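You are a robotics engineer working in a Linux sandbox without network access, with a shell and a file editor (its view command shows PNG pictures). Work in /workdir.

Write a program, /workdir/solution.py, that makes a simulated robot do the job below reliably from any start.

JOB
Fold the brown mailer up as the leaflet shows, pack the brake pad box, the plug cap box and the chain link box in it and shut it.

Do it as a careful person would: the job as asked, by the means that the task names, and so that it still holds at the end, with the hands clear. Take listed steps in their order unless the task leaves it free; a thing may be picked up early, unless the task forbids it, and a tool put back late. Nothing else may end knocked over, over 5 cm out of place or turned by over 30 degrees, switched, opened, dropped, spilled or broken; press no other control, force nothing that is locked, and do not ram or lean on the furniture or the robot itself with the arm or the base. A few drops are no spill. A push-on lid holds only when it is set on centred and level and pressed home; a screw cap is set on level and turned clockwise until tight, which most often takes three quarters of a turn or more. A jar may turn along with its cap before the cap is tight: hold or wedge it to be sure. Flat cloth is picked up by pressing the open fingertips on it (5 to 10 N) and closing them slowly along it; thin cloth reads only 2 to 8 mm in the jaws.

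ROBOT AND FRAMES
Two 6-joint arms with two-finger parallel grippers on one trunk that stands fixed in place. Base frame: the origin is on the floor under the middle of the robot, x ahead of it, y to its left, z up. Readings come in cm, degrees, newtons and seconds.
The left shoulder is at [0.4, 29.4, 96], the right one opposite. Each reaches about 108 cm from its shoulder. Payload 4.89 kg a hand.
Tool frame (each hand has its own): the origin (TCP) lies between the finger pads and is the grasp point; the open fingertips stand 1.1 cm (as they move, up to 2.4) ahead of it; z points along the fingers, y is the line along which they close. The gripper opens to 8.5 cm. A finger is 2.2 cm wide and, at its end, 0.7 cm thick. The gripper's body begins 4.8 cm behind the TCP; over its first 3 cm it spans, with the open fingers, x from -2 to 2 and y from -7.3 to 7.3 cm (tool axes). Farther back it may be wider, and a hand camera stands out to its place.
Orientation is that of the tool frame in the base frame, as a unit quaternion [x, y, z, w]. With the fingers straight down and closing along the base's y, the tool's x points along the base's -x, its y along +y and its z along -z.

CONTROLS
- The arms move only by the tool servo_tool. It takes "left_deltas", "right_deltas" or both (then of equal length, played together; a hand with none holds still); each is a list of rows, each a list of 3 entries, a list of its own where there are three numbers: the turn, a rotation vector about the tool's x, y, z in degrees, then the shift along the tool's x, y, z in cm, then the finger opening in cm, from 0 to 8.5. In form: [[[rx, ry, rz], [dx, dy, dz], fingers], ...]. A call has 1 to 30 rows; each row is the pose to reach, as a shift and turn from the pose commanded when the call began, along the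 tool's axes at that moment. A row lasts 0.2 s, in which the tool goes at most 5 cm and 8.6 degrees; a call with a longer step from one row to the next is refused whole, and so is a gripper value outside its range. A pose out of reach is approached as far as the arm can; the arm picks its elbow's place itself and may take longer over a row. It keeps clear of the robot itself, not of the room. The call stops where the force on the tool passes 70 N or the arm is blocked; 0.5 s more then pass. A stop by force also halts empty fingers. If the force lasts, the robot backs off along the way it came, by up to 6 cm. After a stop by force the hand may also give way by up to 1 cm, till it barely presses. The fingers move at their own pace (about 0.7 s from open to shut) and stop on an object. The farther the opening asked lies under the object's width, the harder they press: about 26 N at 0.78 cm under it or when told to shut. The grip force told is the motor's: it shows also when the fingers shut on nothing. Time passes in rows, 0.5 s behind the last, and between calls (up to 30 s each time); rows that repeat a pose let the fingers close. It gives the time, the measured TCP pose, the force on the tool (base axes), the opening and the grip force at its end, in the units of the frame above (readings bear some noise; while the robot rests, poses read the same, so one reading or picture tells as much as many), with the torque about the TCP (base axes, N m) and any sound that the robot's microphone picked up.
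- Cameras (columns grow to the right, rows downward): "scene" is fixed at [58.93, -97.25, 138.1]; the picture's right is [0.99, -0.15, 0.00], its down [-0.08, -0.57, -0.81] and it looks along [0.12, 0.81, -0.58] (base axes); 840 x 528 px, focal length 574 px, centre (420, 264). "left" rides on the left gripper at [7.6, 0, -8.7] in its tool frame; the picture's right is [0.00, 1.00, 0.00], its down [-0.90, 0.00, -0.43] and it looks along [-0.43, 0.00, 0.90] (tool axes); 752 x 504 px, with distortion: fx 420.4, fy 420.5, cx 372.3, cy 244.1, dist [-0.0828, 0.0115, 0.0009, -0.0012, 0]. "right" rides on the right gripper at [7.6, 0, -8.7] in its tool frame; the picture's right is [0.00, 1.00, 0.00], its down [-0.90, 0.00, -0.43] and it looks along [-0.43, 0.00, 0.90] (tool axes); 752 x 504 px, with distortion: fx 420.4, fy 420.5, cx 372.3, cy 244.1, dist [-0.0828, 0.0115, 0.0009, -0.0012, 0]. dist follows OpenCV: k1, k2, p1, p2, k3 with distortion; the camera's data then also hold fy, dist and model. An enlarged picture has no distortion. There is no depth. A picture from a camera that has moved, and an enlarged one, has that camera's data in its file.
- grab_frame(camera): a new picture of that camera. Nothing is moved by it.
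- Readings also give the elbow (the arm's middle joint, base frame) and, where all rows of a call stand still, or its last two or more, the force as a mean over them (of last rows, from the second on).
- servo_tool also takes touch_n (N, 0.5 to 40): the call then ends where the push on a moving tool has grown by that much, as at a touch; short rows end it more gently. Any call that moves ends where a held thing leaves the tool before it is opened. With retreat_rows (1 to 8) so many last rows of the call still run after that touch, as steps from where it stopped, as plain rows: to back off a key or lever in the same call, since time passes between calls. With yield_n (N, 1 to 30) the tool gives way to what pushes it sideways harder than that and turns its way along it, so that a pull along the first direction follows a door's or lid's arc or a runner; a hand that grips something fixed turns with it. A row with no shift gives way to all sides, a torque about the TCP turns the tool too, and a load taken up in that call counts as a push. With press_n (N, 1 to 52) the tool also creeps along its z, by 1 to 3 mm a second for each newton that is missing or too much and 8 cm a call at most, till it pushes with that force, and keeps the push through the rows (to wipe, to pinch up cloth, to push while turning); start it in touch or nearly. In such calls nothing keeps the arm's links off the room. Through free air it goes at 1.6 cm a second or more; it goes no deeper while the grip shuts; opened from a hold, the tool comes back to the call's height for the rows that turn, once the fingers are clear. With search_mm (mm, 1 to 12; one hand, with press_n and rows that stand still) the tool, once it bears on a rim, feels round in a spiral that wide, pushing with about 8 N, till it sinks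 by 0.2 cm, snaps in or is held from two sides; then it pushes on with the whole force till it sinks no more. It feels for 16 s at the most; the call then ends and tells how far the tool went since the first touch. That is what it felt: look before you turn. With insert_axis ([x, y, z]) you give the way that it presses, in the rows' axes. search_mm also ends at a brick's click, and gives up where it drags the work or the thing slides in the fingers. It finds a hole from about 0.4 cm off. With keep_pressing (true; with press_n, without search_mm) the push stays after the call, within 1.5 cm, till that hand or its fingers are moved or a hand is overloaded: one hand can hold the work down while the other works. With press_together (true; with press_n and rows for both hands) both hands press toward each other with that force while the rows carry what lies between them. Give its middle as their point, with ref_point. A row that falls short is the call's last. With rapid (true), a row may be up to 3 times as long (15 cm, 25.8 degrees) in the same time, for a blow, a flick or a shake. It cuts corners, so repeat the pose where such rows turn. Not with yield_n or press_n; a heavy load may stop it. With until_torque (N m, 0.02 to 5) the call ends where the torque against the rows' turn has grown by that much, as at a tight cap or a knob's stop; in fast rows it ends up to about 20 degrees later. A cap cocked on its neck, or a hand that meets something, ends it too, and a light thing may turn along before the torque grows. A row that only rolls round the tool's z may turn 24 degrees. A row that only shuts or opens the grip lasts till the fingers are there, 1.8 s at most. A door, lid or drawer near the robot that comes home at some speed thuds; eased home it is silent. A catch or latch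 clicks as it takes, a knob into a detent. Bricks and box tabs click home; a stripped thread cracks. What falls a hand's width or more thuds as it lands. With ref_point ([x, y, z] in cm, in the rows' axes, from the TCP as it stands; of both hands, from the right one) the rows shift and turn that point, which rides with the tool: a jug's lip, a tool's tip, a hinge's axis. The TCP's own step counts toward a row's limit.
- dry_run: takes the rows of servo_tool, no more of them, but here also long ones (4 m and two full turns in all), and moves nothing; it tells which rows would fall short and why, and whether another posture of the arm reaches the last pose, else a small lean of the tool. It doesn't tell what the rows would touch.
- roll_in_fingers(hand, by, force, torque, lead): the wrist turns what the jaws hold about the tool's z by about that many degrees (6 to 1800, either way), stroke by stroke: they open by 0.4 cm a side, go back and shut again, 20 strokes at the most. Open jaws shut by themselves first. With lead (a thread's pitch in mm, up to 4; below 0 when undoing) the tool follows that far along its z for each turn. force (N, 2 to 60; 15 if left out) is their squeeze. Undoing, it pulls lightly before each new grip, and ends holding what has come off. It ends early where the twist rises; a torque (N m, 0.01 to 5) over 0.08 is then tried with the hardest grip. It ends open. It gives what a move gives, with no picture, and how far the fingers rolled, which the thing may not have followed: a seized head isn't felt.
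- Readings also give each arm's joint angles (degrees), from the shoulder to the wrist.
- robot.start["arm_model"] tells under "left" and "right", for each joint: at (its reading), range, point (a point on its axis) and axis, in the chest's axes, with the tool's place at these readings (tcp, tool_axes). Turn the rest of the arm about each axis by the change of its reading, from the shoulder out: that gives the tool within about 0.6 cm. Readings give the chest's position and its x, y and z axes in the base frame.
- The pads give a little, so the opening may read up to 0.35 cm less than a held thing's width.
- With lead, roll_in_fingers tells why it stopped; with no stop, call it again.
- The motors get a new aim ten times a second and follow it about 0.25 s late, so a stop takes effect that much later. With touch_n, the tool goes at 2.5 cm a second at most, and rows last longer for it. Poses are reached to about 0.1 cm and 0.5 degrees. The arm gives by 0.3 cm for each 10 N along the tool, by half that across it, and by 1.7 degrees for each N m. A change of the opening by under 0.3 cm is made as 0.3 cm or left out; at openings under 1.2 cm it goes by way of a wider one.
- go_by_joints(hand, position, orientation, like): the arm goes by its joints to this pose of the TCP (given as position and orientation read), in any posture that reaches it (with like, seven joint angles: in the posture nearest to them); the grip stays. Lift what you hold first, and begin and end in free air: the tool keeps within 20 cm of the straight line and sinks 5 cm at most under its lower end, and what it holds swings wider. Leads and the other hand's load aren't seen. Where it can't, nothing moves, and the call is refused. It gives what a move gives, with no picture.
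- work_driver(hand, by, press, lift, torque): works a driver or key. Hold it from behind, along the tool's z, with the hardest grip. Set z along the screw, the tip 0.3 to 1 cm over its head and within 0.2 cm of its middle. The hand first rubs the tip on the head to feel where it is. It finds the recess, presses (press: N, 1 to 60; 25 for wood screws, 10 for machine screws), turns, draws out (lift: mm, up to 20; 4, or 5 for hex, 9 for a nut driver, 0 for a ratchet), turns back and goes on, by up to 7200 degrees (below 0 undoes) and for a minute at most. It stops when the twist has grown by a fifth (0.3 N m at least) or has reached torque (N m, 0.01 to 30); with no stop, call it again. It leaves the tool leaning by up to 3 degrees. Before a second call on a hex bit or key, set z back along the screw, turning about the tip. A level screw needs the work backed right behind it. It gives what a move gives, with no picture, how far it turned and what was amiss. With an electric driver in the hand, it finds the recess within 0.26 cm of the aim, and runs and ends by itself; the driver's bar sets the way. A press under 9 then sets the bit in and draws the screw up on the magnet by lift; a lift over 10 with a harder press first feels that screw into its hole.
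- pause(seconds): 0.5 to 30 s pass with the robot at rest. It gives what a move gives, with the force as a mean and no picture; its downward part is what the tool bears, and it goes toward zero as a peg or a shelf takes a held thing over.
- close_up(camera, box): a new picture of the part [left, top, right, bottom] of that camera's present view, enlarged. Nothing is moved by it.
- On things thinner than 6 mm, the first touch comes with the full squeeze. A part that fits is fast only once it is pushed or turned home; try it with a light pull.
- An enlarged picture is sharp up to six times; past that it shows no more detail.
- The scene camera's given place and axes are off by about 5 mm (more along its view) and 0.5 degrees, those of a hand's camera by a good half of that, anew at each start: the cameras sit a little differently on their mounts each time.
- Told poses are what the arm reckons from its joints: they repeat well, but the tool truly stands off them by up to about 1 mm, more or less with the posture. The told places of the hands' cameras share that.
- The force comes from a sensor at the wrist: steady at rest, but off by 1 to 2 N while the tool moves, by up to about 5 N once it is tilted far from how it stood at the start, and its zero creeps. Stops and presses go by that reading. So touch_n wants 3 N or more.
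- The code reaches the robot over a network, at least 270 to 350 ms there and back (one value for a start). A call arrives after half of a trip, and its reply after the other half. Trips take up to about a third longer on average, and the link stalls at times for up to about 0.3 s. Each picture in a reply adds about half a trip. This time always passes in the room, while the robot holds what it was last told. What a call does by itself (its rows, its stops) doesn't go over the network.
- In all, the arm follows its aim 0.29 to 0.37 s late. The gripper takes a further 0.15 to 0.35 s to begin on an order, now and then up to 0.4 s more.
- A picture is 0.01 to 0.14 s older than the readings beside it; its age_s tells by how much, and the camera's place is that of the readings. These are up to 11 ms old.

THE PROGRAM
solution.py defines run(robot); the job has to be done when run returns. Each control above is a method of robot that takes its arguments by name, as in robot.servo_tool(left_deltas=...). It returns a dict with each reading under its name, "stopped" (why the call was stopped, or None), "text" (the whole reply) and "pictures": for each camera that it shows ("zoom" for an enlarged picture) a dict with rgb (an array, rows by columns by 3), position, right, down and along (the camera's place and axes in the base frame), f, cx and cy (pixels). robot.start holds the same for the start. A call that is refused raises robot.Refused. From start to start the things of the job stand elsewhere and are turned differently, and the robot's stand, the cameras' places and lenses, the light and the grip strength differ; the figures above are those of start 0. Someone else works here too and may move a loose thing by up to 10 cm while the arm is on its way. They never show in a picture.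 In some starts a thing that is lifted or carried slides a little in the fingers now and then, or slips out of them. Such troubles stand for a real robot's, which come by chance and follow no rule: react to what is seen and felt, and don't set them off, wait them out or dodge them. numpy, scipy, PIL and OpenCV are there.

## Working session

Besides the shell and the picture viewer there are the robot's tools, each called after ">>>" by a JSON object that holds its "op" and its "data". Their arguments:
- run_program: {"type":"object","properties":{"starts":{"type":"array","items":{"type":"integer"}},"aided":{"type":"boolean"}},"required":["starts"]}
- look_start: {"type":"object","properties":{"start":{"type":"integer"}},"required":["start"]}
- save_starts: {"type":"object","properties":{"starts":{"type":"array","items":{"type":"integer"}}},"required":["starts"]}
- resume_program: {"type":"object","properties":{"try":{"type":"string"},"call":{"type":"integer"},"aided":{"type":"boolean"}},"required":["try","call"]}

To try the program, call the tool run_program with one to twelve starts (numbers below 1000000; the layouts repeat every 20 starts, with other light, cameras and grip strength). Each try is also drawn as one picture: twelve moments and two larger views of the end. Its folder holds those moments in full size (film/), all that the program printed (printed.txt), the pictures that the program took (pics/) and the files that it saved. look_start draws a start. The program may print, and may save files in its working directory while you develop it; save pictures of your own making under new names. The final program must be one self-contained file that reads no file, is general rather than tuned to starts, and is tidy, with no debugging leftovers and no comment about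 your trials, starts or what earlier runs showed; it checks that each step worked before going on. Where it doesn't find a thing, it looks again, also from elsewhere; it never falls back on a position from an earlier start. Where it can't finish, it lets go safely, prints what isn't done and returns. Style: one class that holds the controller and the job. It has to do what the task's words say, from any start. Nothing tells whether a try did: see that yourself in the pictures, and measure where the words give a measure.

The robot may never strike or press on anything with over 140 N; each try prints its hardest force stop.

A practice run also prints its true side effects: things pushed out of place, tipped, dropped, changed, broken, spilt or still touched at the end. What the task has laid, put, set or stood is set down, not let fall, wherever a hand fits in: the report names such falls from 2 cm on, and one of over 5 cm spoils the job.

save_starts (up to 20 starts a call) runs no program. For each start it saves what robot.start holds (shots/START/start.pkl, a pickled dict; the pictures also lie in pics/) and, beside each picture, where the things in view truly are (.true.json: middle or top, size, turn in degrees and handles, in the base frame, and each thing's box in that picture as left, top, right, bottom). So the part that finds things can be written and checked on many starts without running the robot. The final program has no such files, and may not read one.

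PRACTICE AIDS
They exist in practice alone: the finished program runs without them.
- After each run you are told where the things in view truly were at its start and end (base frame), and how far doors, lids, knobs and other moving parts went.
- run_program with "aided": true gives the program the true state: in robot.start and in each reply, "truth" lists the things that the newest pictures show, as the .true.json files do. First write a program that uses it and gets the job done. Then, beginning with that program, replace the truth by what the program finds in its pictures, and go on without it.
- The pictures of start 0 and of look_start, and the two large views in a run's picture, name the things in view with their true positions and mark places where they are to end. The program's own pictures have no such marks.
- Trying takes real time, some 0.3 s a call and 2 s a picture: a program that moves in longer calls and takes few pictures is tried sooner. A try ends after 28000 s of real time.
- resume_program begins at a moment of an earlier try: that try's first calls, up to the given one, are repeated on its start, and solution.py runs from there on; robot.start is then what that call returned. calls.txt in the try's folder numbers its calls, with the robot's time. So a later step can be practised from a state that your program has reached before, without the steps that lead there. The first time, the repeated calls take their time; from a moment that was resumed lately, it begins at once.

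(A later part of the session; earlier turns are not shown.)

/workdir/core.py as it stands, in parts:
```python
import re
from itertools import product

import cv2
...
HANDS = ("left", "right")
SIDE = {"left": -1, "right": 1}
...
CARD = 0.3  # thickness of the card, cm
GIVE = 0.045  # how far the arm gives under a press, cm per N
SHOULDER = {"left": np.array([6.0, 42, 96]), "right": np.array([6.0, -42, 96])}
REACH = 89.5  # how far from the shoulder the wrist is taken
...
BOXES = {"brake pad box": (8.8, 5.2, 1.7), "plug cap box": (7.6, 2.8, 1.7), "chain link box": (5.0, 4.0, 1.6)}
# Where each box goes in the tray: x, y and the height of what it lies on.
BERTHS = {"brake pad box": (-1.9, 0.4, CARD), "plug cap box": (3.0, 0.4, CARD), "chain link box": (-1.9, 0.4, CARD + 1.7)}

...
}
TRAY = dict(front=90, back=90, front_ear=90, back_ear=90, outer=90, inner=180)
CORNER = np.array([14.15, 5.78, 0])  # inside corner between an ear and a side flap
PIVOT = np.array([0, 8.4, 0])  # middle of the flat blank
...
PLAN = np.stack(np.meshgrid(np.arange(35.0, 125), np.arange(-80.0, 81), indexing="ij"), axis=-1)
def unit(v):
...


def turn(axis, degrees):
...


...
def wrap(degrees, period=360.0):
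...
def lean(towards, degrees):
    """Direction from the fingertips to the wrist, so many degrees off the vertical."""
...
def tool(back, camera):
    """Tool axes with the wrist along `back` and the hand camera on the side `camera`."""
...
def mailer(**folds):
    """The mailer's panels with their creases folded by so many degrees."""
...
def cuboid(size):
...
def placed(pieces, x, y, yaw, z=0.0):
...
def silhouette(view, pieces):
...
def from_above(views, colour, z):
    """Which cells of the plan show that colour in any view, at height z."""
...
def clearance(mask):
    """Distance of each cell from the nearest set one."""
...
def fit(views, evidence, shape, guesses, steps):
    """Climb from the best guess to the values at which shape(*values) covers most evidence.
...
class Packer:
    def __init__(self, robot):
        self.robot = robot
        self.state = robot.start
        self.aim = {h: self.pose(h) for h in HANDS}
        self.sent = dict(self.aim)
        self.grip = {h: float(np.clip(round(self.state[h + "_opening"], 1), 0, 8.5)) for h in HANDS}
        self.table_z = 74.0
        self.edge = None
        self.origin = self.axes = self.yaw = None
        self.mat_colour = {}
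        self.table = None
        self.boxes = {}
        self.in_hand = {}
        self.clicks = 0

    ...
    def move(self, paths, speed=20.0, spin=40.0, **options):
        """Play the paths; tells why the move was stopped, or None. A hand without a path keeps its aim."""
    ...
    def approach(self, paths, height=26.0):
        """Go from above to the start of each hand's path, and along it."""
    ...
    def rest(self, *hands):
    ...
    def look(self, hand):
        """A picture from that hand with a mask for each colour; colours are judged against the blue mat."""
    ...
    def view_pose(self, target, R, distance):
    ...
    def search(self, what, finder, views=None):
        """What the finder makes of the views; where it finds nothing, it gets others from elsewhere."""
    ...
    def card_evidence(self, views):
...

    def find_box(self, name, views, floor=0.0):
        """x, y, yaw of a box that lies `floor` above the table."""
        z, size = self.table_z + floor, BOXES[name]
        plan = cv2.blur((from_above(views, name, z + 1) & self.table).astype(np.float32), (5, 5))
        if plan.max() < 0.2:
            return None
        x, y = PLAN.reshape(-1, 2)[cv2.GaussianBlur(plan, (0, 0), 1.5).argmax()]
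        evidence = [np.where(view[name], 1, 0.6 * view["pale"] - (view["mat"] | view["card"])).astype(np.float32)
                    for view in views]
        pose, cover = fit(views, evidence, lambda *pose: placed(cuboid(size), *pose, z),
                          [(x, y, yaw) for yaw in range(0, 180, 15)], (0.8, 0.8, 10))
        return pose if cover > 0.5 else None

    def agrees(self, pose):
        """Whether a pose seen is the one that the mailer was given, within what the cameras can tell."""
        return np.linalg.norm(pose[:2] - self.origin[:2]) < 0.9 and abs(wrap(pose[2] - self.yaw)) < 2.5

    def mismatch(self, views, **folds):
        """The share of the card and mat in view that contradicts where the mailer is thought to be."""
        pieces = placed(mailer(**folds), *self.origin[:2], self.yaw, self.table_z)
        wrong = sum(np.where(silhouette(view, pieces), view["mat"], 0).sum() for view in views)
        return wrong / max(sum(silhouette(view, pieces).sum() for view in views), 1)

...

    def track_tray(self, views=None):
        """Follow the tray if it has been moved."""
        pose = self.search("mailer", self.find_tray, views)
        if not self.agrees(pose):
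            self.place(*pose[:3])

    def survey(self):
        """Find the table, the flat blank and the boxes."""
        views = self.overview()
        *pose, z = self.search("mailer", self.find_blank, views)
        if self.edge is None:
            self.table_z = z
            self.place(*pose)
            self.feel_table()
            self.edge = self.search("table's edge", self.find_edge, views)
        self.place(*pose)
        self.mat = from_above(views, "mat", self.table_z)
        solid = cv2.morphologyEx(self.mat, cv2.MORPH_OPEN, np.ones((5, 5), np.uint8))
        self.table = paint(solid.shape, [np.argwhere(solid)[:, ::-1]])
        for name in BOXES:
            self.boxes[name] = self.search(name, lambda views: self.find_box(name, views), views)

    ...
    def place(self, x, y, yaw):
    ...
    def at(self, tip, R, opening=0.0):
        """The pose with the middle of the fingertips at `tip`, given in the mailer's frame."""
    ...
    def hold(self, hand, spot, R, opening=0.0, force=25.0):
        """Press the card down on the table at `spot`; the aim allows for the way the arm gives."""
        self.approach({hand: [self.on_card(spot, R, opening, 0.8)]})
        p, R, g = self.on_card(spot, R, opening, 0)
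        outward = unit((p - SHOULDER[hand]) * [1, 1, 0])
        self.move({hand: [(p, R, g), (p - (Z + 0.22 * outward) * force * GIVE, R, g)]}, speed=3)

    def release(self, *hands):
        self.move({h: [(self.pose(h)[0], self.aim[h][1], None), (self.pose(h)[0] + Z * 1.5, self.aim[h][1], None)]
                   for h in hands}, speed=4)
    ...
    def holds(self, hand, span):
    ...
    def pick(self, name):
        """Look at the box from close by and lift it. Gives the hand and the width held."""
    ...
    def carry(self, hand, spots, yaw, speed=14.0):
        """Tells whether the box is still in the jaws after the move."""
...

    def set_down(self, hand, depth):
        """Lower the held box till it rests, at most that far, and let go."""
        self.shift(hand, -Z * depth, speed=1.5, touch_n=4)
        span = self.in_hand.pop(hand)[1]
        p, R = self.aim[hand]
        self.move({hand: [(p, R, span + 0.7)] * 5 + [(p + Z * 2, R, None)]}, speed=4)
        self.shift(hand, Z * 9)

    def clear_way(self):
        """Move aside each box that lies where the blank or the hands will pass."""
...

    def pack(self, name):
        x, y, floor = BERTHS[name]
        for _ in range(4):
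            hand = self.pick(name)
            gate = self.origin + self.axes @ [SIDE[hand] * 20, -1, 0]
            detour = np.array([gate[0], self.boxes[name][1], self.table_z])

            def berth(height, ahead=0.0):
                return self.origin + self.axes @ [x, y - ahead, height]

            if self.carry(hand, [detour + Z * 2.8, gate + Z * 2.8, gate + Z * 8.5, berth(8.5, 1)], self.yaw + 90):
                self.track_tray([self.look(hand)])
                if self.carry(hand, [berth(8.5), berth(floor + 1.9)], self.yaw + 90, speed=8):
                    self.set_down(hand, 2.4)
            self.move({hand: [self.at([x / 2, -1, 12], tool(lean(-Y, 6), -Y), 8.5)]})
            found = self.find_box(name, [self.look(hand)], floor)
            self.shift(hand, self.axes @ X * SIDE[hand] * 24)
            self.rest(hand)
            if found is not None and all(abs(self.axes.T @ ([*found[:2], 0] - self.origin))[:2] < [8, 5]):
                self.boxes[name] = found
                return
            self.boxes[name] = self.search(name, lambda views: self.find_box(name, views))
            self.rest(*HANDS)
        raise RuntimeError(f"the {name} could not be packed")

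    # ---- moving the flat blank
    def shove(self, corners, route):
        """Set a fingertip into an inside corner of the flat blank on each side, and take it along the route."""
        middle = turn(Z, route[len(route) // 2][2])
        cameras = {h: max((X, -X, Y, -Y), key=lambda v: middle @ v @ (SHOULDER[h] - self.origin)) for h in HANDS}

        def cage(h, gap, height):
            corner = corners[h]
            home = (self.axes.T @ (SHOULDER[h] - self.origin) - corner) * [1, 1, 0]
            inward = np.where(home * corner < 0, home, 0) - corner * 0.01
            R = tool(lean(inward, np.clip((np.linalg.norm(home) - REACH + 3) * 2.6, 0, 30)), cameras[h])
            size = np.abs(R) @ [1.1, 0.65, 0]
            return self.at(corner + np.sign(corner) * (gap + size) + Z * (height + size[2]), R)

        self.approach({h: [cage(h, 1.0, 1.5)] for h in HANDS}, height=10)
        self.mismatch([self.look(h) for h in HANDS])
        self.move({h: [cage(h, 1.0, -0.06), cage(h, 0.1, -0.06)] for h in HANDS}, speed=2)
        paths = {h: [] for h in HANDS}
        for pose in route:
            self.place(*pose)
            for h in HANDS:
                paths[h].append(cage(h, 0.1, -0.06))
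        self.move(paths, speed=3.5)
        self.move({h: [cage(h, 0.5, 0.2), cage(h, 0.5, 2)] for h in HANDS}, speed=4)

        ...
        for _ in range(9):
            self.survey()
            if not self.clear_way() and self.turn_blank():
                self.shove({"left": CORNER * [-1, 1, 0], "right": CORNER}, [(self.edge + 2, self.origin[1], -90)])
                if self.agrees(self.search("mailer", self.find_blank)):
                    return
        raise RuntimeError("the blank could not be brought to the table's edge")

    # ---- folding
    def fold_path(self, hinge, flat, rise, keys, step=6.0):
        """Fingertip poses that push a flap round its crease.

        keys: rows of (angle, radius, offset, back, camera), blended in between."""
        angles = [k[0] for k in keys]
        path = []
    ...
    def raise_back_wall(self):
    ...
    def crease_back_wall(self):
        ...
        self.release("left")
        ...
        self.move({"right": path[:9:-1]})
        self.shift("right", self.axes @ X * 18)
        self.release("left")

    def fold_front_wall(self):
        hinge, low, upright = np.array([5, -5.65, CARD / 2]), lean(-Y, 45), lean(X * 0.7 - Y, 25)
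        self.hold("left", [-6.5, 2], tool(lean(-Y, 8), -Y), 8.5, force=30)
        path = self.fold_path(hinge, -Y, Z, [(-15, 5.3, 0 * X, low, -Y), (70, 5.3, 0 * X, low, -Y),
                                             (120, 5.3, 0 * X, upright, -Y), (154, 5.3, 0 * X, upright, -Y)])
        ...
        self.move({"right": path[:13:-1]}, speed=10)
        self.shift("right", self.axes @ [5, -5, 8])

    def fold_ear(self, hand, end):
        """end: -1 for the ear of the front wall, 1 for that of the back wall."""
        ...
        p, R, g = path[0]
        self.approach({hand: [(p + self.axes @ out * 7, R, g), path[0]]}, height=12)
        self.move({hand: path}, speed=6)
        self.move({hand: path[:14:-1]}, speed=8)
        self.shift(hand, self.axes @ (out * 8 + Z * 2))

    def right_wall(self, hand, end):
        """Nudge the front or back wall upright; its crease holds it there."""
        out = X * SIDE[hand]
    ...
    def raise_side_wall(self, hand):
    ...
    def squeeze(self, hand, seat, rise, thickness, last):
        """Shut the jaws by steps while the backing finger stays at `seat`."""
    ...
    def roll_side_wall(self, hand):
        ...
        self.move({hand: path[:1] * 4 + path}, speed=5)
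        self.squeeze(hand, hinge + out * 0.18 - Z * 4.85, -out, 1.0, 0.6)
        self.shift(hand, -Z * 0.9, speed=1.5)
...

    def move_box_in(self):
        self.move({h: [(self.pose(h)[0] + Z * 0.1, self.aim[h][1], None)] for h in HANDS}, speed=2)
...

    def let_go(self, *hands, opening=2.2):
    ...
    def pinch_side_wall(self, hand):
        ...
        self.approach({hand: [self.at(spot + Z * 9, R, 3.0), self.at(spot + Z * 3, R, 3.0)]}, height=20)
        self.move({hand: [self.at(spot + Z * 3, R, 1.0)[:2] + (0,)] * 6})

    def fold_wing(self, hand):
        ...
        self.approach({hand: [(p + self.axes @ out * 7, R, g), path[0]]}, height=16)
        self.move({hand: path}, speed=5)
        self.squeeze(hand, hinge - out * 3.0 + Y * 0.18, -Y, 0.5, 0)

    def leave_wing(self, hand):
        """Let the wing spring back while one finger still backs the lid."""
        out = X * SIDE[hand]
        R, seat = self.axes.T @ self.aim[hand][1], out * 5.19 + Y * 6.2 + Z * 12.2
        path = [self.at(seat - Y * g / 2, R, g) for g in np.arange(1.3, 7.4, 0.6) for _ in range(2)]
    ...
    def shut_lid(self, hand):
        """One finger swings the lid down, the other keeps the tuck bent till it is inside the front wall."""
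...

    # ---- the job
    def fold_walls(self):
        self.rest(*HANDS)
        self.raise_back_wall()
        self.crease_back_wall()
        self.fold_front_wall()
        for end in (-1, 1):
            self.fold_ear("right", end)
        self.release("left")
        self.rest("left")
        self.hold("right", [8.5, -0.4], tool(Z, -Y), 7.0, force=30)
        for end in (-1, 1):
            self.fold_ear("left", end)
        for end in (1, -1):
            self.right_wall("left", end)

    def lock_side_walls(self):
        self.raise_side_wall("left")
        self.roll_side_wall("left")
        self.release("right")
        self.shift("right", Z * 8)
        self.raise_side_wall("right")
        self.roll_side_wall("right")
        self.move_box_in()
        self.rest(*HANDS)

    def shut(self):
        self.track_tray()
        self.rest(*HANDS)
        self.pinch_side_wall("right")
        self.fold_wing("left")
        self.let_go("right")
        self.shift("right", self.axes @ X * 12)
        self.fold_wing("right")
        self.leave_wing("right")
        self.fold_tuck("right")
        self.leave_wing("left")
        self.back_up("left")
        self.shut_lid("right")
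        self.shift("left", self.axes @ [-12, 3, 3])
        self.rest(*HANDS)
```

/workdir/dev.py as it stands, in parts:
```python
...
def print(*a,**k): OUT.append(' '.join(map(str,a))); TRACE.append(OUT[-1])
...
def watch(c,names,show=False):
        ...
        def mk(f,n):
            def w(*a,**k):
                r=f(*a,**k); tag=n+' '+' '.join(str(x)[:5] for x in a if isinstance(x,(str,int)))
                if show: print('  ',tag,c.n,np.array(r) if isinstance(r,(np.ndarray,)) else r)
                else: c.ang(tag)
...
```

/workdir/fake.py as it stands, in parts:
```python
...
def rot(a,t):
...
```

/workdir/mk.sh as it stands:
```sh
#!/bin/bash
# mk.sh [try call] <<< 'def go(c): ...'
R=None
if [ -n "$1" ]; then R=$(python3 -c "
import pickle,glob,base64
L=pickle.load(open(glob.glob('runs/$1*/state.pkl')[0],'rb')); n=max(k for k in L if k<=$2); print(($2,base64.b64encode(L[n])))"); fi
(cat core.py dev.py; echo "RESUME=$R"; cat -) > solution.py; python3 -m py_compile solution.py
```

```bash
cd /workdir && python3 - <<'E'
s=open('core.py').read()
old=s[s.index('    def shove(self, corners, route):'):s.index('    # ---- folding')]
new='''    def shove(self, corners, route, push=Y):
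        """Set a fingertip into an inside corner of the flat blank on each side, and take it along the route.

        The fingers' square sides face along `push`. Tells whether the corners were where they were expected."""
        middle = turn(Z, route[len(route) // 2][2])
        cameras = {h: push * np.sign(middle @ push @ (SHOULDER[h] - self.origin)) for h in HANDS}

        def cage(h, gap, height=None):
            corner = corners[h]
            home = (self.axes.T @ (SHOULDER[h] - self.origin) - corner) * [1, 1, 0]
            inward = np.where(home * corner < 0, home, 0) - corner * 0.01
            R = tool(lean(inward, np.clip((np.linalg.norm(home) - REACH + 3) * 2.6, 0, 30)), cameras[h])
            size = np.abs(R) @ [1.1, 0.6, 0]
            tip = corner + np.sign(corner) * (gap + size)
            if height is None:  # pressed on the table, but clear of its edge
                height = np.interp((self.origin + self.axes @ tip)[0] - self.edge, (-2.6, -1.6, 1.2, 2), (-0.4, 0.06, 0.06, -0.2))
            return self.at(tip + Z * (height + size[2]), R)

        self.approach({h: [cage(h, 1.4, 1.5)] for h in HANDS}, height=10)
        if self.mismatch([self.look(h) for h in HANDS]) > 0.1:
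            return False
        self.move({h: [cage(h, 1.4), cage(h, 0.1)] for h in HANDS}, speed=2)
        engaged = all(self.pose(h)[0][2] - self.aim[h][0][2] < 0.38 for h in HANDS)
        if engaged:
            paths = {h: [] for h in HANDS}
            for pose in route:
                self.place(*pose)
                for h in HANDS:
                    paths[h].append(cage(h, 0.1))
            self.move(paths, speed=3.5)
        self.move({h: [cage(h, 0.5, 0.2), cage(h, 0.5, 2)] for h in HANDS}, speed=4)
        return engaged

    def rolling_route(self):
        """Poses that turn the lid away from the robot while little of the blank overhangs the edge."""
        def reach(yaw):
            return -np.vstack(placed(mailer(), 0, 0, yaw))[:, 0].min()

        change = wrap(-90 - self.yaw)
        first = self.edge + reach(self.yaw) - self.origin[0]
        rise = np.clip(first, 2.0, 7.5) - first
        y = (self.origin + self.axes @ PIVOT)[1]
        route = []
        for step in range(1, int(max(abs(change) / 2 + abs(y) / 0.8, abs(rise) / 0.6)) + 2):
            yaw = self.yaw + np.sign(change) * np.clip((step - abs(y) / 0.8) * 2, 0, abs(change))
            middle, overhang = np.sign(y) * max(abs(y) - 0.8 * step, 0), first + np.clip(rise, -0.6 * step, 0.6 * step)
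            route.append((self.edge + reach(yaw) - overhang, middle - (turn(Z, yaw) @ PIVOT)[1], yaw))
        return route

    def turn_blank(self):
        """Take the blank along its route as far as one hold goes; tells whether that was all the way."""
        def lasts(corner):
            """For how much of the route the hands stay uncrossed and within reach, and whether they push the side flaps."""
            count = 0
            for x, y, yaw in route:
                offset = (turn(Z, yaw) @ corner)[:2]
                stretch = max(np.linalg.norm([x, y] - SIDE[h] * offset - SHOULDER[h][:2]) for h in HANDS)
                if offset[1] < 2 or stretch > REACH + 10.5:
                    break
                count += 1
            return count, corner[0] * corner[1] * wrap(-90 - self.yaw) < 0

        route = self.rolling_route()
        corner = max((CORNER * [i, j, 0] for i in (-1, 1) for j in (-1, 1)), key=lasts)
        count, by_flaps = lasts(corner)
        if not count:
            raise RuntimeError("the blank is out of reach")
        return self.shove({"left": corner, "right": -corner}, route[:count], Y if by_flaps else X) and count == len(route)

    def line_up(self):
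        """Turn the blank and draw it forward till its front wall hangs over the table's edge."""
        for _ in range(10):
            self.survey()
            if (not self.clear_way() and self.turn_blank()
                    and self.shove({"left": CORNER * [-1, 1, 0], "right": CORNER}, [(self.edge + 2, self.origin[1], -90)])
                    and self.agrees(self.search("mailer", self.find_blank))):
                return
        raise RuntimeError("the blank could not be brought to the table's edge")

'''
s=s.replace(old,new); open('core.py','w').write(s)
E
cat fake.py | head -90
```

```text
"""kinematic stand-in: reach, joint limits, hand distance"""
import sys,pickle,inspect
from survey import truth
from core import *
def rot(a,t):
    K=np.array([[0,-a[2],a[1]],[a[2],0,-a[0]],[-a[1],a[0],0]]); return np.eye(3)+np.sin(t)*K+(1-np.cos(t))*K@K
class Arm:
    def __init__(s,m):
        I=[0,1,3,4,5,6]; s.at=np.radians(np.array(m['at'])[I]); s.rng=np.radians(np.array(m['range'])[I]); s.P=np.array(m['point'])[I]+[0,0,96]; s.A=np.array([unit(m['axis'][i]) for i in I])
        s.tcp=np.array(m['tcp'])+[0,0,96]; s.R0=Rotation.from_matrix(np.array(m['tool_axes']).T).as_matrix(); s.q=s.at.copy()
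    def fk(s,q):
        R=np.eye(3);t=np.zeros(3);P=[];A=[]
        for p,a,d in zip(s.P,s.A,q-s.at):
            P.append(R@p+t);A.append(R@a);S=rot(a,d);t=t+R@(p-S@p);R=R@S
        return R@s.tcp+t,R@s.R0,np.array(P),np.array(A)
    def ik(s,p,R):
        for i in range(40):
            c,C,P,A=s.fk(s.q); D=R@C.T; w=0.5*np.array([D[2,1]-D[1,2],D[0,2]-D[2,0],D[1,0]-D[0,1]]); e=np.r_[p-c,w*20]
            if np.abs(e).max()<0.01: break
            J=np.vstack([np.cross(A,c-P).T,A.T*20]); dq=J.T@np.linalg.solve(J@J.T+0.5*np.eye(6),e)
            s.q=np.clip(s.q+dq*min(1,0.2/np.abs(dq).max()),s.rng[:,0],s.rng[:,1])
        s.pts=np.vstack([np.linspace(a,b,5) for a,b in ((P[2],P[3]),(P[3],P[4]),(P[4],P[5]),(P[5],c-C[:,2]*6))])
        return np.linalg.norm(e)
class Fake:
    Refused=KeyError
    def __init__(s,st):
        s.start=st; s.st=dict(st,text='',stopped=None); s.arms={h:Arm(st['arm_model'][h]) for h in HANDS}; s.log={}; s.n=0; s.t=0
        for h,a in s.arms.items(): a.ik(a.tcp,a.R0)
    def servo_tool(s,**k):
        s.n+=1; fr=[f.function for f in inspect.stack()[1:8]]; name=next(f for f in fr if f not in('call','move','approach','shift','rest','insist'))
        base={h:(np.array(s.st[h+'_position']),Rotation.from_quat(s.st[h+'_orientation']).as_matrix()) for h in HANDS}
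        n=len(k.get('left_deltas') or k['right_deltas']); s.t+=n*0.2+1
        for i in range(n):
            for h in HANDS:
                if h+'_deltas' not in k: continue
                r,d,g=k[h+'_deltas'][i]; p=base[h][0]+base[h][1]@d; R=base[h][1]@Rotation.from_rotvec(r,degrees=True).as_matrix()
                a=s.arms[h]; e=a.ik(p,R); q=np.degrees(a.q)
                L=s.log.setdefault(name,[0,180,0,90,999]); L[0]=max(L[0],e); L[1]=min(L[1],q[2]); L[2]=max(L[2],abs(q[5])); L[3]=min(L[3],abs(q[4]),180-abs(q[4]))
                s.st[h+'_position']=p; s.st[h+'_orientation']=Rotation.from_matrix(R).as_quat(); s.st[h+'_opening']=g
            L[4]=min(L[4],np.linalg.norm(s.arms['left'].pts[:,None]-s.arms['right'].pts[None],axis=-1).min())
        return dict(s.st)
class FP(Packer):
    def look(s,h): return None
    def holds(s,h,w): return True
    def feel_table(s): pass
    def find_box(s,n,v,floor=0): return s.boxes[n] if not floor else np.array([*s.origin[:2],0])
    def find_blank(s,v): return np.array([*s.origin[:2],s.yaw,74])
    def find_tray(s,v,**k): return np.array([*s.origin[:2],s.yaw,k.get('tuck',0)])
    def survey(s): s.overview()
    def felt(s,*a,**k): return True
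def setup(n,blank=None,edge=None):
    st=pickle.load(open(f'shots/{n}/start.pkl','rb')); T=truth(n); c=FP(Fake(st))
    class R: start=st; grab_frame=staticmethod(lambda camera:st)
    v=Packer(R); views=[v.look(h) for h in HANDS]; c.edge=edge or v.find_edge(views)
    t=T['brown mailer']; c.place(*(blank or (*t['centre'][:2],t['yaw'])))
    c.boxes={b:np.array([*T[b]['centre'][:2],T[b]['yaw']]) for b in BOXES}
    c.table=((PLAN[...,0]>c.edge)&(PLAN[...,1]>-55)&(PLAN[...,1]<50)).astype(np.uint8); c.mat=c.table&~footprint(placed(mailer(),*c.origin[:2],c.yaw))&(PLAN[...,0]<103)
    return c
def report(c,all=False):
    return ' '.join(f"[{k} e{L[0]:.1f} el{L[1]:.0f} r{L[2]:.0f} s{L[3]:.0f} d{L[4]:.0f}]" for k,L in c.robot.log.items() if all or L[0]>0.15 or L[1]<18 or L[2]>165 or L[3]<18 or L[4]<14)
if __name__=='__main__':
    for n in eval(sys.argv[1]):
        c=setup(n); b0={k:v.copy() for k,v in c.boxes.items()}
        try:
            c.line_up(); parked=[(k[:4],v[:2].tolist()) for k,v in c.boxes.items() if abs(v-b0[k]).max()>0]
            if len(sys.argv)>2: c.fold_walls(); c.lock_side_walls()
            else: c.place(c.edge+8,0,-90)
            for b in BOXES: c.pack(b)
            if len(sys.argv)>2: c.shut()
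        except RuntimeError as e: print('ERR',e)
        print(n,parked,c.robot.n,round(c.robot.t),report(c,len(sys.argv)>3))
```

```bash
cd /workdir && ls runs/032_start9/pics | grep -E '(left|right).png' | tr '\n' ' '; python3 - <<'E'
import cv2,glob,numpy as np
f=sorted(glob.glob('/workdir/runs/032_start9/pics/*_left.png')+glob.glob('/workdir/runs/032_start9/pics/*_right.png'))
f=[x for x in f if 150<int(x.split('/')[-1][:3])<215][:9]; print([x[-13:] for x in f])
ims=[cv2.resize(cv2.imread(x),(451,302)) for x in f]
ims+= [ims[0]*0]*(9-len(ims))
cv2.imwrite('/workdir/tmp/s.png',np.vstack([np.hstack(ims[i:i+3]) for i in (0,3,6)]))
E
```

```text
000_left.png 000_right.png 002_left.png 003_right.png 015_right.png 029_left.png 044_left.png 045_right.png 060_left.png 061_right.png 164_left.png 170_left.png 177_left.png 182_right.png 188_right.png 195_right.png 200_right.png 207_right.png 214_right.png 219_left.png 220_right.png ['/164_left.png', '/170_left.png', '/177_left.png', '182_right.png', '188_right.png', '195_right.png', '200_right.png', '207_right.png', '214_right.png']
```

View /workdir/tmp/s.png

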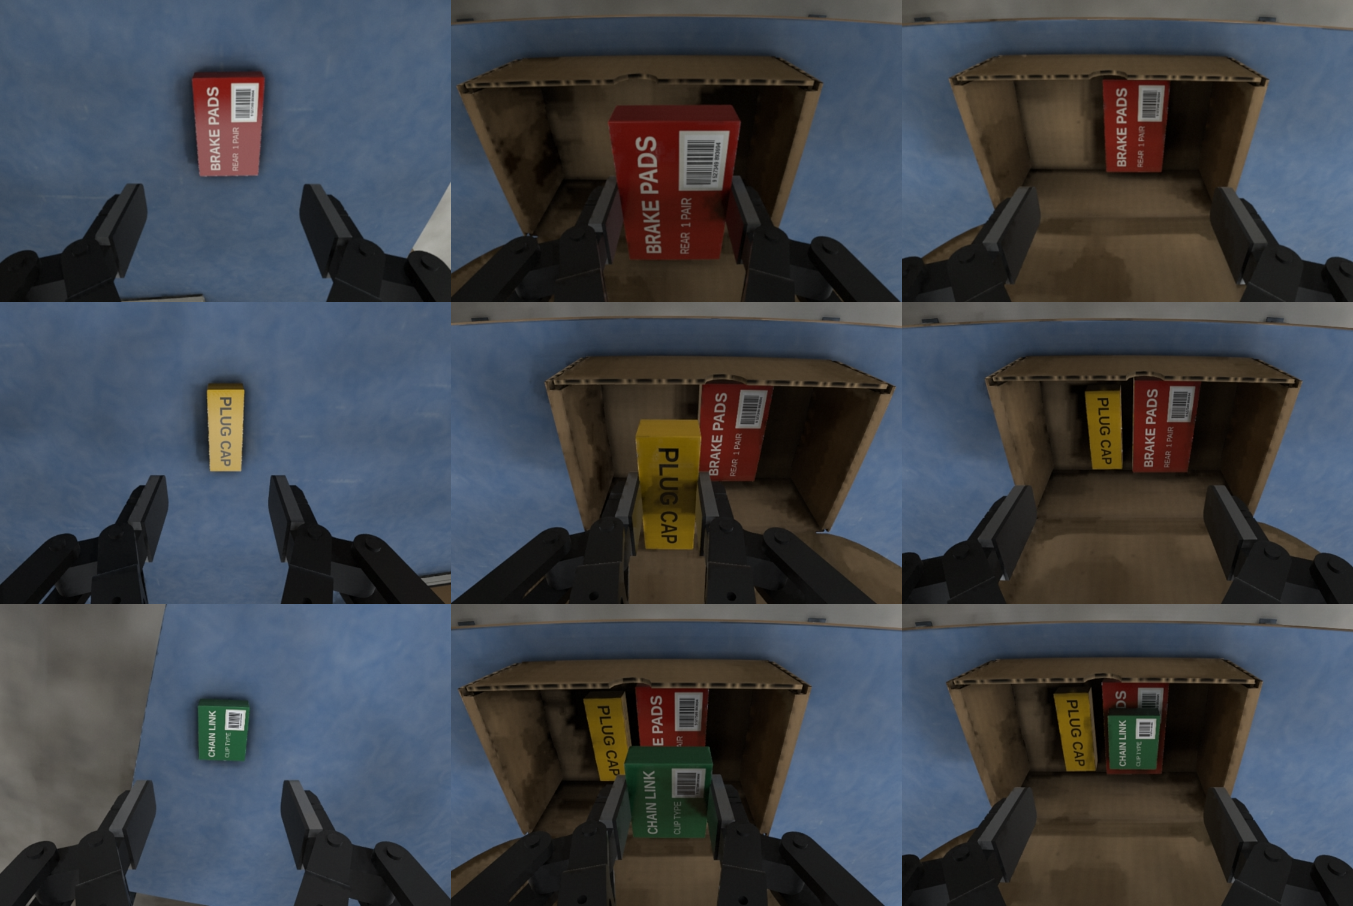

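```bash
cd /workdir && python3 - <<'E'
s=open('core.py').read()
def rep(a,b):
    global s
    assert s.count(a)==1,(s.count(a),a); s=s.replace(a,b)
def between(a,b,new):
    global s
    i=s.index(a); j=s.index(b,i) if b else len(s); s=s[:i]+new+s[j:]
rep("import re\nfrom itertools import product","import re\nfrom functools import partial\nfrom itertools import product")
rep("(-1.9, 0.4, CARD), ","(-2.1, 0.3, CARD), "); rep("(3.0, 0.4, CARD)","(3.0, 0.3, CARD)"); rep("(-1.9, 0.4, CARD + 1.7)","(-2.1, 0.3, CARD + 1.7)")
rep('''TRAY = dict(front=90, back=90, front_ear=90, back_ear=90, outer=90, inner=180)
''','''WALLS = dict(front=87, back=85, front_ear=90, back_ear=90)
TRAY = dict(front=90, back=90, front_ear=90, back_ear=90, outer=90, inner=180)
SHUT = dict(TRAY, wing=90, tuck=90, lid=90)
''')
rep("        self.table = None\n","        self.mat = self.table = None\n")
between("    def find_box(self","    def agrees",'''    def box_evidence(self, name, view):
        other = np.any([view[colour] for colour in ("mat", "card", *BOXES)], axis=0)
        return np.select([view[name] > 0, other], [1, -1], 0.6 * view["pale"]).astype(np.float32)

    def spot_box(self, name, views, floor=0.0):
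        """Where the colour of a box shows that lies `floor` above the table."""
        plan = cv2.blur((from_above(views, name, self.table_z + floor + 1) & self.table).astype(np.float32), (5, 5))
        return PLAN.reshape(-1, 2)[cv2.GaussianBlur(plan, (0, 0), 1.5).argmax()] if plan.max() > 0.2 else None

    def find_box(self, name, views):
        """x, y, yaw of a box on the table."""
        spot = self.spot_box(name, views)
        if spot is None:
            return None
        pose, cover = fit(views, [self.box_evidence(name, view) for view in views],
                          lambda *pose: placed(cuboid(BOXES[name]), *pose, self.table_z),
                          [(*spot, yaw) for yaw in range(0, 180, 15)], (0.8, 0.8, 10))
        return pose if cover > 0.5 else None

''')
between("    def mismatch(self","    def track_tray",'''    def outline(self, view, pieces):
        return silhouette(view, placed(pieces, *self.origin[:2], self.yaw, self.table_z)) > 0

    def mismatch(self, views, **folds):
        """The share of the mailer's expected outline in which the mat shows instead."""
        return np.concatenate([view["mat"][self.outline(view, mailer(**folds))] for view in views]).mean()

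    def card_left(self, hand, before, after, azimuth=0.0):
        """Look from that hand's side: the share of the outline `before` that the card still fills outside `after`."""
        out = self.axes @ turn(Z, azimuth * SIDE[hand]) @ X * SIDE[hand]
        self.approach({hand: [self.view_pose(self.origin + out * 5 + Z * 4, tool(lean(out, 20), out), 42)]})
        view = self.look(hand)
        return view["card"][self.outline(view, before) & (clearance(self.outline(view, after)) > 7)].mean()

    def find_tray(self, views):
        """x, y, yaw of the open tray."""
        def shape(x, y, yaw, lid):
            return placed(mailer(**TRAY, lid=lid), x, y, yaw, self.table_z)

        guesses = [(self.origin[0] + dx, self.origin[1] + dy, self.yaw, 0) for dx, dy in product((0, -4, 4, -8, 8), repeat=2)]
        pose, cover = fit(views, self.card_evidence(views), shape, guesses, (1, 1, 4, 4))
        return pose[:3] if cover > 0.3 else None

''')
rep("self.place(*pose[:3])","self.place(*pose)")
rep('''force * GIVE, R, g)]}, speed=3)
''','''force * GIVE, R, g)]}, speed=3)
        if self.force(hand)[2] < force / 3:
            raise RuntimeError("the mailer could not be held down")
''')
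rep('''    def set_down(self, hand, depth):''','''    def follow_slide(self, hand, view):
        """Allow for how far the held box has slid along the jaws."""
        name, span, undo, offset, R = self.in_hand[hand]
        (p, now), along = self.pose(hand), unit(R[:, 0] * [1, 1, 0])

        def shape(slide, drop, pitch):
            points = cuboid(BOXES[name])[0] @ undo @ turn(R[:, 1], pitch).T + along * slide - Z * drop
            return [(points - offset) @ R @ now.T + p]

        (slide, _, _), cover = fit([view], [self.box_evidence(name, view)], shape, [(0, 0, 0)], (0.8, 0.4, 8))
        if cover > 0.5 and abs(slide) > 0.4:
            self.in_hand[hand] = name, span, undo, offset - along * slide, R

    def set_down(self, hand, depth):''')
between("    def pack(self","    # ---- moving the flat blank",'''    def pack(self, name):
        def berth(height, ahead=0.0):
            return self.origin + self.axes @ [x, y - ahead, height]

        x, y, floor = BERTHS[name]
        for _ in range(5):
            hand = self.pick(name)
            gate = self.origin + self.axes @ [SIDE[hand] * 20, -1, 0]
            detour = np.array([gate[0], self.boxes[name][1], self.table_z])
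            if self.carry(hand, [detour + Z * 2.8, gate + Z * 2.8, gate + Z * 8.8, berth(8.8, 1)], self.yaw + 90):
                view = self.look(hand)
                self.follow_slide(hand, view)
                self.track_tray([view])
                if self.carry(hand, [berth(8.8), berth(floor + 1.9)], self.yaw + 90, speed=8):
                    self.set_down(hand, 2.4)
            self.move({hand: [self.at([x / 2, -1, 12], tool(lean(-Y, 6), -Y), 8.5)]})
            spot = self.spot_box(name, [self.look(hand)], floor)
            self.shift(hand, self.axes @ X * SIDE[hand] * 24)
            self.rest(hand)
            if spot is not None and all(abs(self.axes.T @ ([*spot, 0] - self.origin))[:2] < [8.5, 5.6]):
                return
            self.boxes[name] = self.search(name, partial(self.find_box, name))
            self.rest(*HANDS)
        raise RuntimeError(f"the {name} could not be packed")

''')
s=s.replace("lambda views: self.find_box(name, views)","partial(self.find_box, name)")
rep('''        self.approach({hand: [(p + self.axes @ out * 7, R, g), path[0]]}, height=12)
        self.move({hand: path}, speed=6)''','''        self.approach({hand: [(p + self.axes @ out * 7 + Z * 1.5, R, g), path[0]]}, height=12)
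        self.move({hand: path}, speed=6)''')
rep('''        self.shift("right", self.axes @ X * 18)
        self.release("left")
''','''        self.shift("right", self.axes @ X * 18)
        self.release("left")
        return self.card_left("right", mailer(), mailer(back=85)) < 0.3
''')
rep('''        self.hold("left", [-6.5, 2], tool(lean(-Y, 8), -Y), 8.5, force=30)
''','')
rep('''        self.shift("right", self.axes @ [5, -5, 8])
''','''        self.shift("right", self.axes @ [5, -5, 8])
        return self.card_left("right", mailer(back=85, front=20), mailer(back=85, front=80)) < 0.3
''')
rep('''        self.shift(hand, self.axes @ (out * 8 + Z * 2))
''','''        self.shift(hand, self.axes @ (out * 8 + Z * 2))
        unfolded = mailer(**{**WALLS, "front_ear" if end < 0 else "back_ear": -20})[hand == "left"::2]
        return self.card_left(hand, unfolded, mailer(**WALLS), azimuth=-35 * end) < 0.45
''')
between('''        self.squeeze(hand, hinge + out * 0.18''','    def move_box_in','''        clicks = self.clicks
        for attempt in range(3):
            if attempt:
                self.move({hand: [(*self.aim[hand], 2.4)] * 5})
            self.squeeze(hand, hinge + out * 0.18 - Z * 4.85, -out, 1.0, 0.6)
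            self.shift(hand, -Z * 0.9, speed=1.5)
            self.move({hand: [(*self.aim[hand], 0)] * 4})
            if self.clicks >= clicks + 2:
                break
        if self.clicks == clicks:
            raise RuntimeError(f"the tabs of the {hand} side wall did not click home")

''')
rep('''        self.move({hand: [self.at(spot + Z * 3, R, 1.0)[:2] + (0,)] * 6})
''','''        self.move({hand: [self.at(spot + Z * 3, R, 1.0)[:2] + (0,)] * 8})
        if not self.holds(hand, 1.0):
            raise RuntimeError("the side wall is not between the fingers")
''')
rep('''        self.squeeze(hand, hinge - out * 3.0 + Y * 0.18, -Y, 0.5, 0)
''','''        self.squeeze(hand, hinge - out * 3.0 + Y * 0.18, -Y, 0.5, 0)
        if self.state[hand + "_opening"] > 0.55:  # lid and wing lie between the jaws
            return True
        self.leave_wing(hand)
        return False
''')
rep('''        self.move({hand: path}, speed=5)

    def back_up''','''        free = self.force(hand)
        self.move({hand: path}, speed=5)
        if np.linalg.norm(self.force(hand) - free) > 2:
            return True
        self.move({hand: path[::-1] + [(p + self.axes @ X * SIDE[hand] * 14, R, g)]}, speed=5)
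        return False

    def back_up''')
between("    # ---- the job",None,'''    # ---- the job
    def ensure(self, what, step, *arguments):
        """Repeat a step till it tells that it has worked."""
        if not any(step(*arguments) for _ in range(3)):
            raise RuntimeError(f"the {what} did not fold")

    def fold_walls(self):
        self.rest(*HANDS)
        self.raise_back_wall()
        self.ensure("back wall", self.crease_back_wall)
        self.hold("left", [-6.5, 2], tool(lean(-Y, 8), -Y), 8.5, force=30)
        self.ensure("front wall", self.fold_front_wall)
        for end in (-1, 1):
            self.ensure("ear", self.fold_ear, "right", end)
        self.release("left")
        self.rest("left")
        self.hold("right", [8.5, -0.4], tool(Z, -Y), 7.0, force=30)
        for end in (-1, 1):
            self.ensure("ear", self.fold_ear, "left", end)
        for end in (1, -1):
            self.right_wall("left", end)

    def lock_side_walls(self):
        self.raise_side_wall("left")
        self.roll_side_wall("left")
        self.release("right")
        self.shift("right", Z * 8)
        self.raise_side_wall("right")
        self.roll_side_wall("right")
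        self.move_box_in()
        self.rest(*HANDS)

    def shut(self):
        self.track_tray()
        self.rest(*HANDS)
        self.pinch_side_wall("right")
        self.ensure("wing", self.fold_wing, "left")
        self.let_go("right")
        self.shift("right", self.axes @ X * 12)
        self.ensure("wing", self.fold_wing, "right")
        self.leave_wing("right")
        self.ensure("tuck flap", self.fold_tuck, "right")
        self.leave_wing("left")
        self.back_up("left")
        self.shut_lid("right")
        self.shift("left", self.axes @ [-12, 3, 3])
        self.rest("left")
        if self.card_left("right", mailer(**{**SHUT, "lid": 60}), mailer(**SHUT)) > 0.3:
            raise RuntimeError("the lid did not stay shut")
        self.rest("right")

    def back_off(self):
        """Set down what is held and take the hands clear."""
        for hand in list(self.in_hand):
            self.set_down(hand, 10)
        self.release(*HANDS)
        self.move({h: [(*self.aim[h], max(self.grip[h], 2.2))] * 5 for h in HANDS})
        self.move({h: [(p - R[:, 2] * 6, R, None)] for h, (p, R) in self.aim.items()}, speed=6)
        self.rest(*HANDS)

    def run(self):
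        steps = {"line the blank up": self.line_up, "fold the walls and their ears": self.fold_walls,
                 "lock the side walls": self.lock_side_walls,
                 **{f"pack the {name}": partial(self.pack, name) for name in BOXES}, "shut the mailer": self.shut}
        troubles = (RuntimeError, self.robot.Refused)
        try:
            for name in list(steps):
                steps[name]()
                del steps[name]
            print("The mailer is folded, packed and shut.")
        except troubles as trouble:
            print(f"Stopped: {trouble}. Not done: {', '.join(steps)}.")
            with suppress(*troubles):
                self.back_off()


def run(robot):
    Packer(robot).run()
''')
rep("import re\n","import re\nfrom contextlib import suppress\n")
open('core.py','w').write(s)
f=open('fake.py').read()
f=f.replace("    def find_box(s,n,v,floor=0): return s.boxes[n] if not floor else np.array([*s.origin[:2],0])\n","""    def find_box(s,n,v): return s.boxes[n]
    def spot_box(s,n,v,floor): return s.origin[:2]
    def mismatch(s,*a,**k): return 0
    def follow_slide(s,*a): pass
    def look(s,h): return dict(card=np.zeros((9,9)))
    def outline(s,v,p): return np.eye(9)>0
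    def force(s,h): s.ff=getattr(s,'ff',20)+3; return Z*s.ff
    def ensure(s,w,f,*a): f(*a)
    def shift(s,*a,**k): s.clicks+=2; return super().shift(*a,**k)
""").replace("return np.array([*s.origin[:2],s.yaw,k.get('tuck',0)])","return np.array([*s.origin[:2],s.yaw])").replace("s.st[h+'_opening']=g","s.st[h+'_opening']=max(g,0.8)")
f=f.replace("def rot(a,t):","import warnings; warnings.simplefilter('ignore')\ndef rot(a,t):")
open('fake.py','w').write(f)
E
python3 fake.py "[4,9,18]" full all | tr ']' '\n' | tr -d '[' | awk '{printf "%s;",$0} END{print ""}' | fold -w 220; python3 fake.py "range(20)"
```

```text
4 ('chai', 65.0, -33.0;); 165 547 overview e0.0 el80 r16 s88 d30; pick e0.0 el78 r80 s84 d42; carry e0.0 el79 r71 s84 d42; set_down e0.0 el78 r27 s87 d42; clear_way e0.0 el100 r16 s89 d54; shove e0.0 el38 r103 s87 d18; f
old_walls e0.0 el89 r22 s87 d32; hold e0.0 el84 r86 s74 d30; tip_blank e0.0 el98 r65 s83 d32; raise_back_wall e0.0 el57 r92 s35 d21; release e0.0 el98 r86 s78 d18; crease_back_wall e0.0 el68 r110 s35 d23; card_left e0.0 
el60 r125 s37 d22; fold_front_wall e0.0 el101 r95 s61 d14; fold_ear e0.0 el60 r125 s38 d18; right_wall e0.0 el91 r51 s35 d24; raise_side_wall e0.0 el98 r20 s36 d18; roll_side_wall e0.0 el98 r21 s88 d16; squeeze e0.0 el93
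 r91 s30 d16; lock_side_walls e0.0 el78 r20 s90 d18; move_box_in e0.0 el92 r19 s90 d18; let_go e0.0 el89 r18 s90 d18; pack e0.0 el82 r26 s87 d43; shut e0.0 el52 r95 s43 d22; pinch_side_wall e0.0 el87 r18 s90 d52; fold_wi
ng e0.0 el82 r91 s30 d22; leave_wing e0.0 el93 r92 s30 d15; fold_tuck e0.0 el46 r79 s31 d15; back_up e0.0 el62 r62 s31 d19; shut_lid e0.0 el68 r67 s74 d18;;9 ('brak', 84.0, 31.0;), ('plug', 92.0, -37.0;); 172 558 overvie
w e0.0 el71 r22 s88 d30; pick e0.0 el39 r62 s80 d44; carry e0.0 el46 r54 s82 d43; set_down e0.0 el62 r25 s87 d43; clear_way e0.0 el52 r16 s89 d61; shove e0.0 el66 r23 s88 d30; fold_walls e0.0 el81 r20 s87 d32; hold e0.0 
el76 r87 s74 d30; tip_blank e0.0 el90 r67 s84 d32; raise_back_wall e0.0 el41 r92 s35 d21; release e0.0 el90 r87 s78 d18; crease_back_wall e0.0 el55 r109 s35 d23; card_left e0.0 el46 r126 s37 d22; fold_front_wall e0.0 el9
3 r95 s64 d14; fold_ear e0.0 el46 r126 s38 d18; right_wall e0.0 el81 r51 s35 d24; raise_side_wall e0.0 el90 r18 s35 d18; roll_side_wall e0.0 el90 r19 s88 d16; squeeze e0.0 el83 r91 s30 d16; lock_side_walls e0.0 el69 r18 
s90 d18; move_box_in e0.0 el83 r18 s90 d18; let_go e0.0 el80 r17 s90 d18; pack e0.0 el73 r25 s88 d44; shut e0.0 el34 r94 s43 d22; pinch_side_wall e0.0 el78 r17 s90 d53; fold_wing e0.0 el73 r91 s30 d22; leave_wing e0.0 el
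84 r92 s30 d15; fold_tuck e0.0 el28 r80 s31 d15; back_up e0.0 el47 r63 s31 d19; shut_lid e0.0 el58 r69 s75 d18;;18 ('plug', 70.0, -35.0;), ('chai', 82.0, -35.0;); 181 599 overview e0.0 el31 r103 s79 d20; pick e0.0 el79 r
71 s84 d43; carry e0.0 el71 r62 s85 d43; set_down e0.0 el69 r25 s87 d43; clear_way e0.0 el67 r16 s89 d56; shove e0.0 el32 r103 s75 d19; fold_walls e0.0 el81 r20 s87 d32; hold e0.0 el76 r87 s74 d30; tip_blank e0.0 el90 r6
7 s84 d32; raise_back_wall e0.0 el42 r92 s35 d21; release e0.0 el90 r87 s78 d18; crease_back_wall e0.0 el55 r109 s35 d23; card_left e0.0 el47 r126 s37 d22; fold_front_wall e0.0 el93 r95 s64 d14; fold_ear e0.0 el47 r126 s
38 d18; right_wall e0.0 el81 r51 s35 d24; raise_side_wall e0.0 el90 r18 s35 d18; roll_side_wall e0.0 el91 r19 s88 d16; squeeze e0.0 el83 r91 s30 d16; lock_side_walls e0.0 el69 r18 s90 d18; move_box_in e0.0 el83 r18 s90 d
18; let_go e0.0 el80 r17 s90 d18; pack e0.0 el74 r25 s87 d44; shut e0.0 el34 r94 s43 d22; pinch_side_wall e0.0 el78 r17 s90 d53; fold_wing e0.0 el73 r91 s30 d22; leave_wing e0.0 el84 r92 s30 d15; fold_tuck e0.0 el29 r80 
s31 d15; back_up e0.0 el48 r63 s31 d19; shut_lid e0.0 el58 r69 s75 d18;;
0 [('brak', [80.0, 31.0])] 61 162 
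1 [('plug', [91.0, -30.0])] 60 157 
2 [('brak', [85.0, 31.0]), ('plug', [70.0, -42.0])] 70 173 
3 [('brak', [88.0, 31.0]), ('chai', [88.0, -29.0])] 70 180 
4 [('chai', [65.0, -33.0])] 63 170 
5 [('brak', [66.0, 35.0]), ('plug', [64.0, -46.0])] 71 182 
6 [('plug', [71.0, -34.0]), ('chai', [88.0, -35.0])] 71 180 
7 [('plug', [70.0, -34.0]), ('chai', [92.0, -33.0])] 71 180 
8 [('plug', [80.0, -36.0])] 61 160 
9 [('brak', [84.0, 31.0]), ('plug', [92.0, -37.0])] 70 181 
10 [('brak', [88.0, 32.0]), ('plug', [78.0, -36.0]), ('chai', [90.0, -35.0])] 81 205 
11 [('plug', [65.0, -33.0]), ('chai', [90.0, -29.0])] 73 197 
12 [('plug', [76.0, -35.0]), ('chai', [88.0, -32.0])] 71 182 
13 [('brak', [70.0, 36.0]), ('plug', [92.0, -33.0])] 71 181 
14 [] 50 133 
15 [('brak', [80.0, 31.0]), ('plug', [65.0, -34.0])] 71 178 
16 [('plug', [70.0, -34.0]), ('chai', [84.0, -35.0])] 71 181 
17 [('chai', [76.0, -31.0])] 60 152 
18 [('plug', [70.0, -35.0]), ('chai', [82.0, -35.0])] 79 222 
19 [('plug', [83.0, -41.0])] 63 177 
```

```bash
cd /workdir && cat > full.py <<'E'
def go(c):
    watch(c,'shove fold_front_wall fold_walls roll_side_wall pack fold_tuck back_up shut_lid')
    watch(c,'find_blank find_box find_tray mismatch card_left spot_box',True)
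    f=c.follow_slide
    def g(h,v):
        global fit
        F=fit
        def ff(*a):
            r=F(*a); print('   slide',r); return r
        fit=ff; f(h,v); fit=F
    c.follow_slide=g
    c.run()
E
sed -i "s/print('  ',tag,c.n,np.array(r) if isinstance(r,(np.ndarray,)) else r)/(TRACE.append if n in('spot_box','find_box','find_blank') and r is not None else print)(f'   {tag} {c.n} {np.round(r,2) if r is not None else r}')/" dev.py
./mk.sh < full.py
```

```text
(no output)
```

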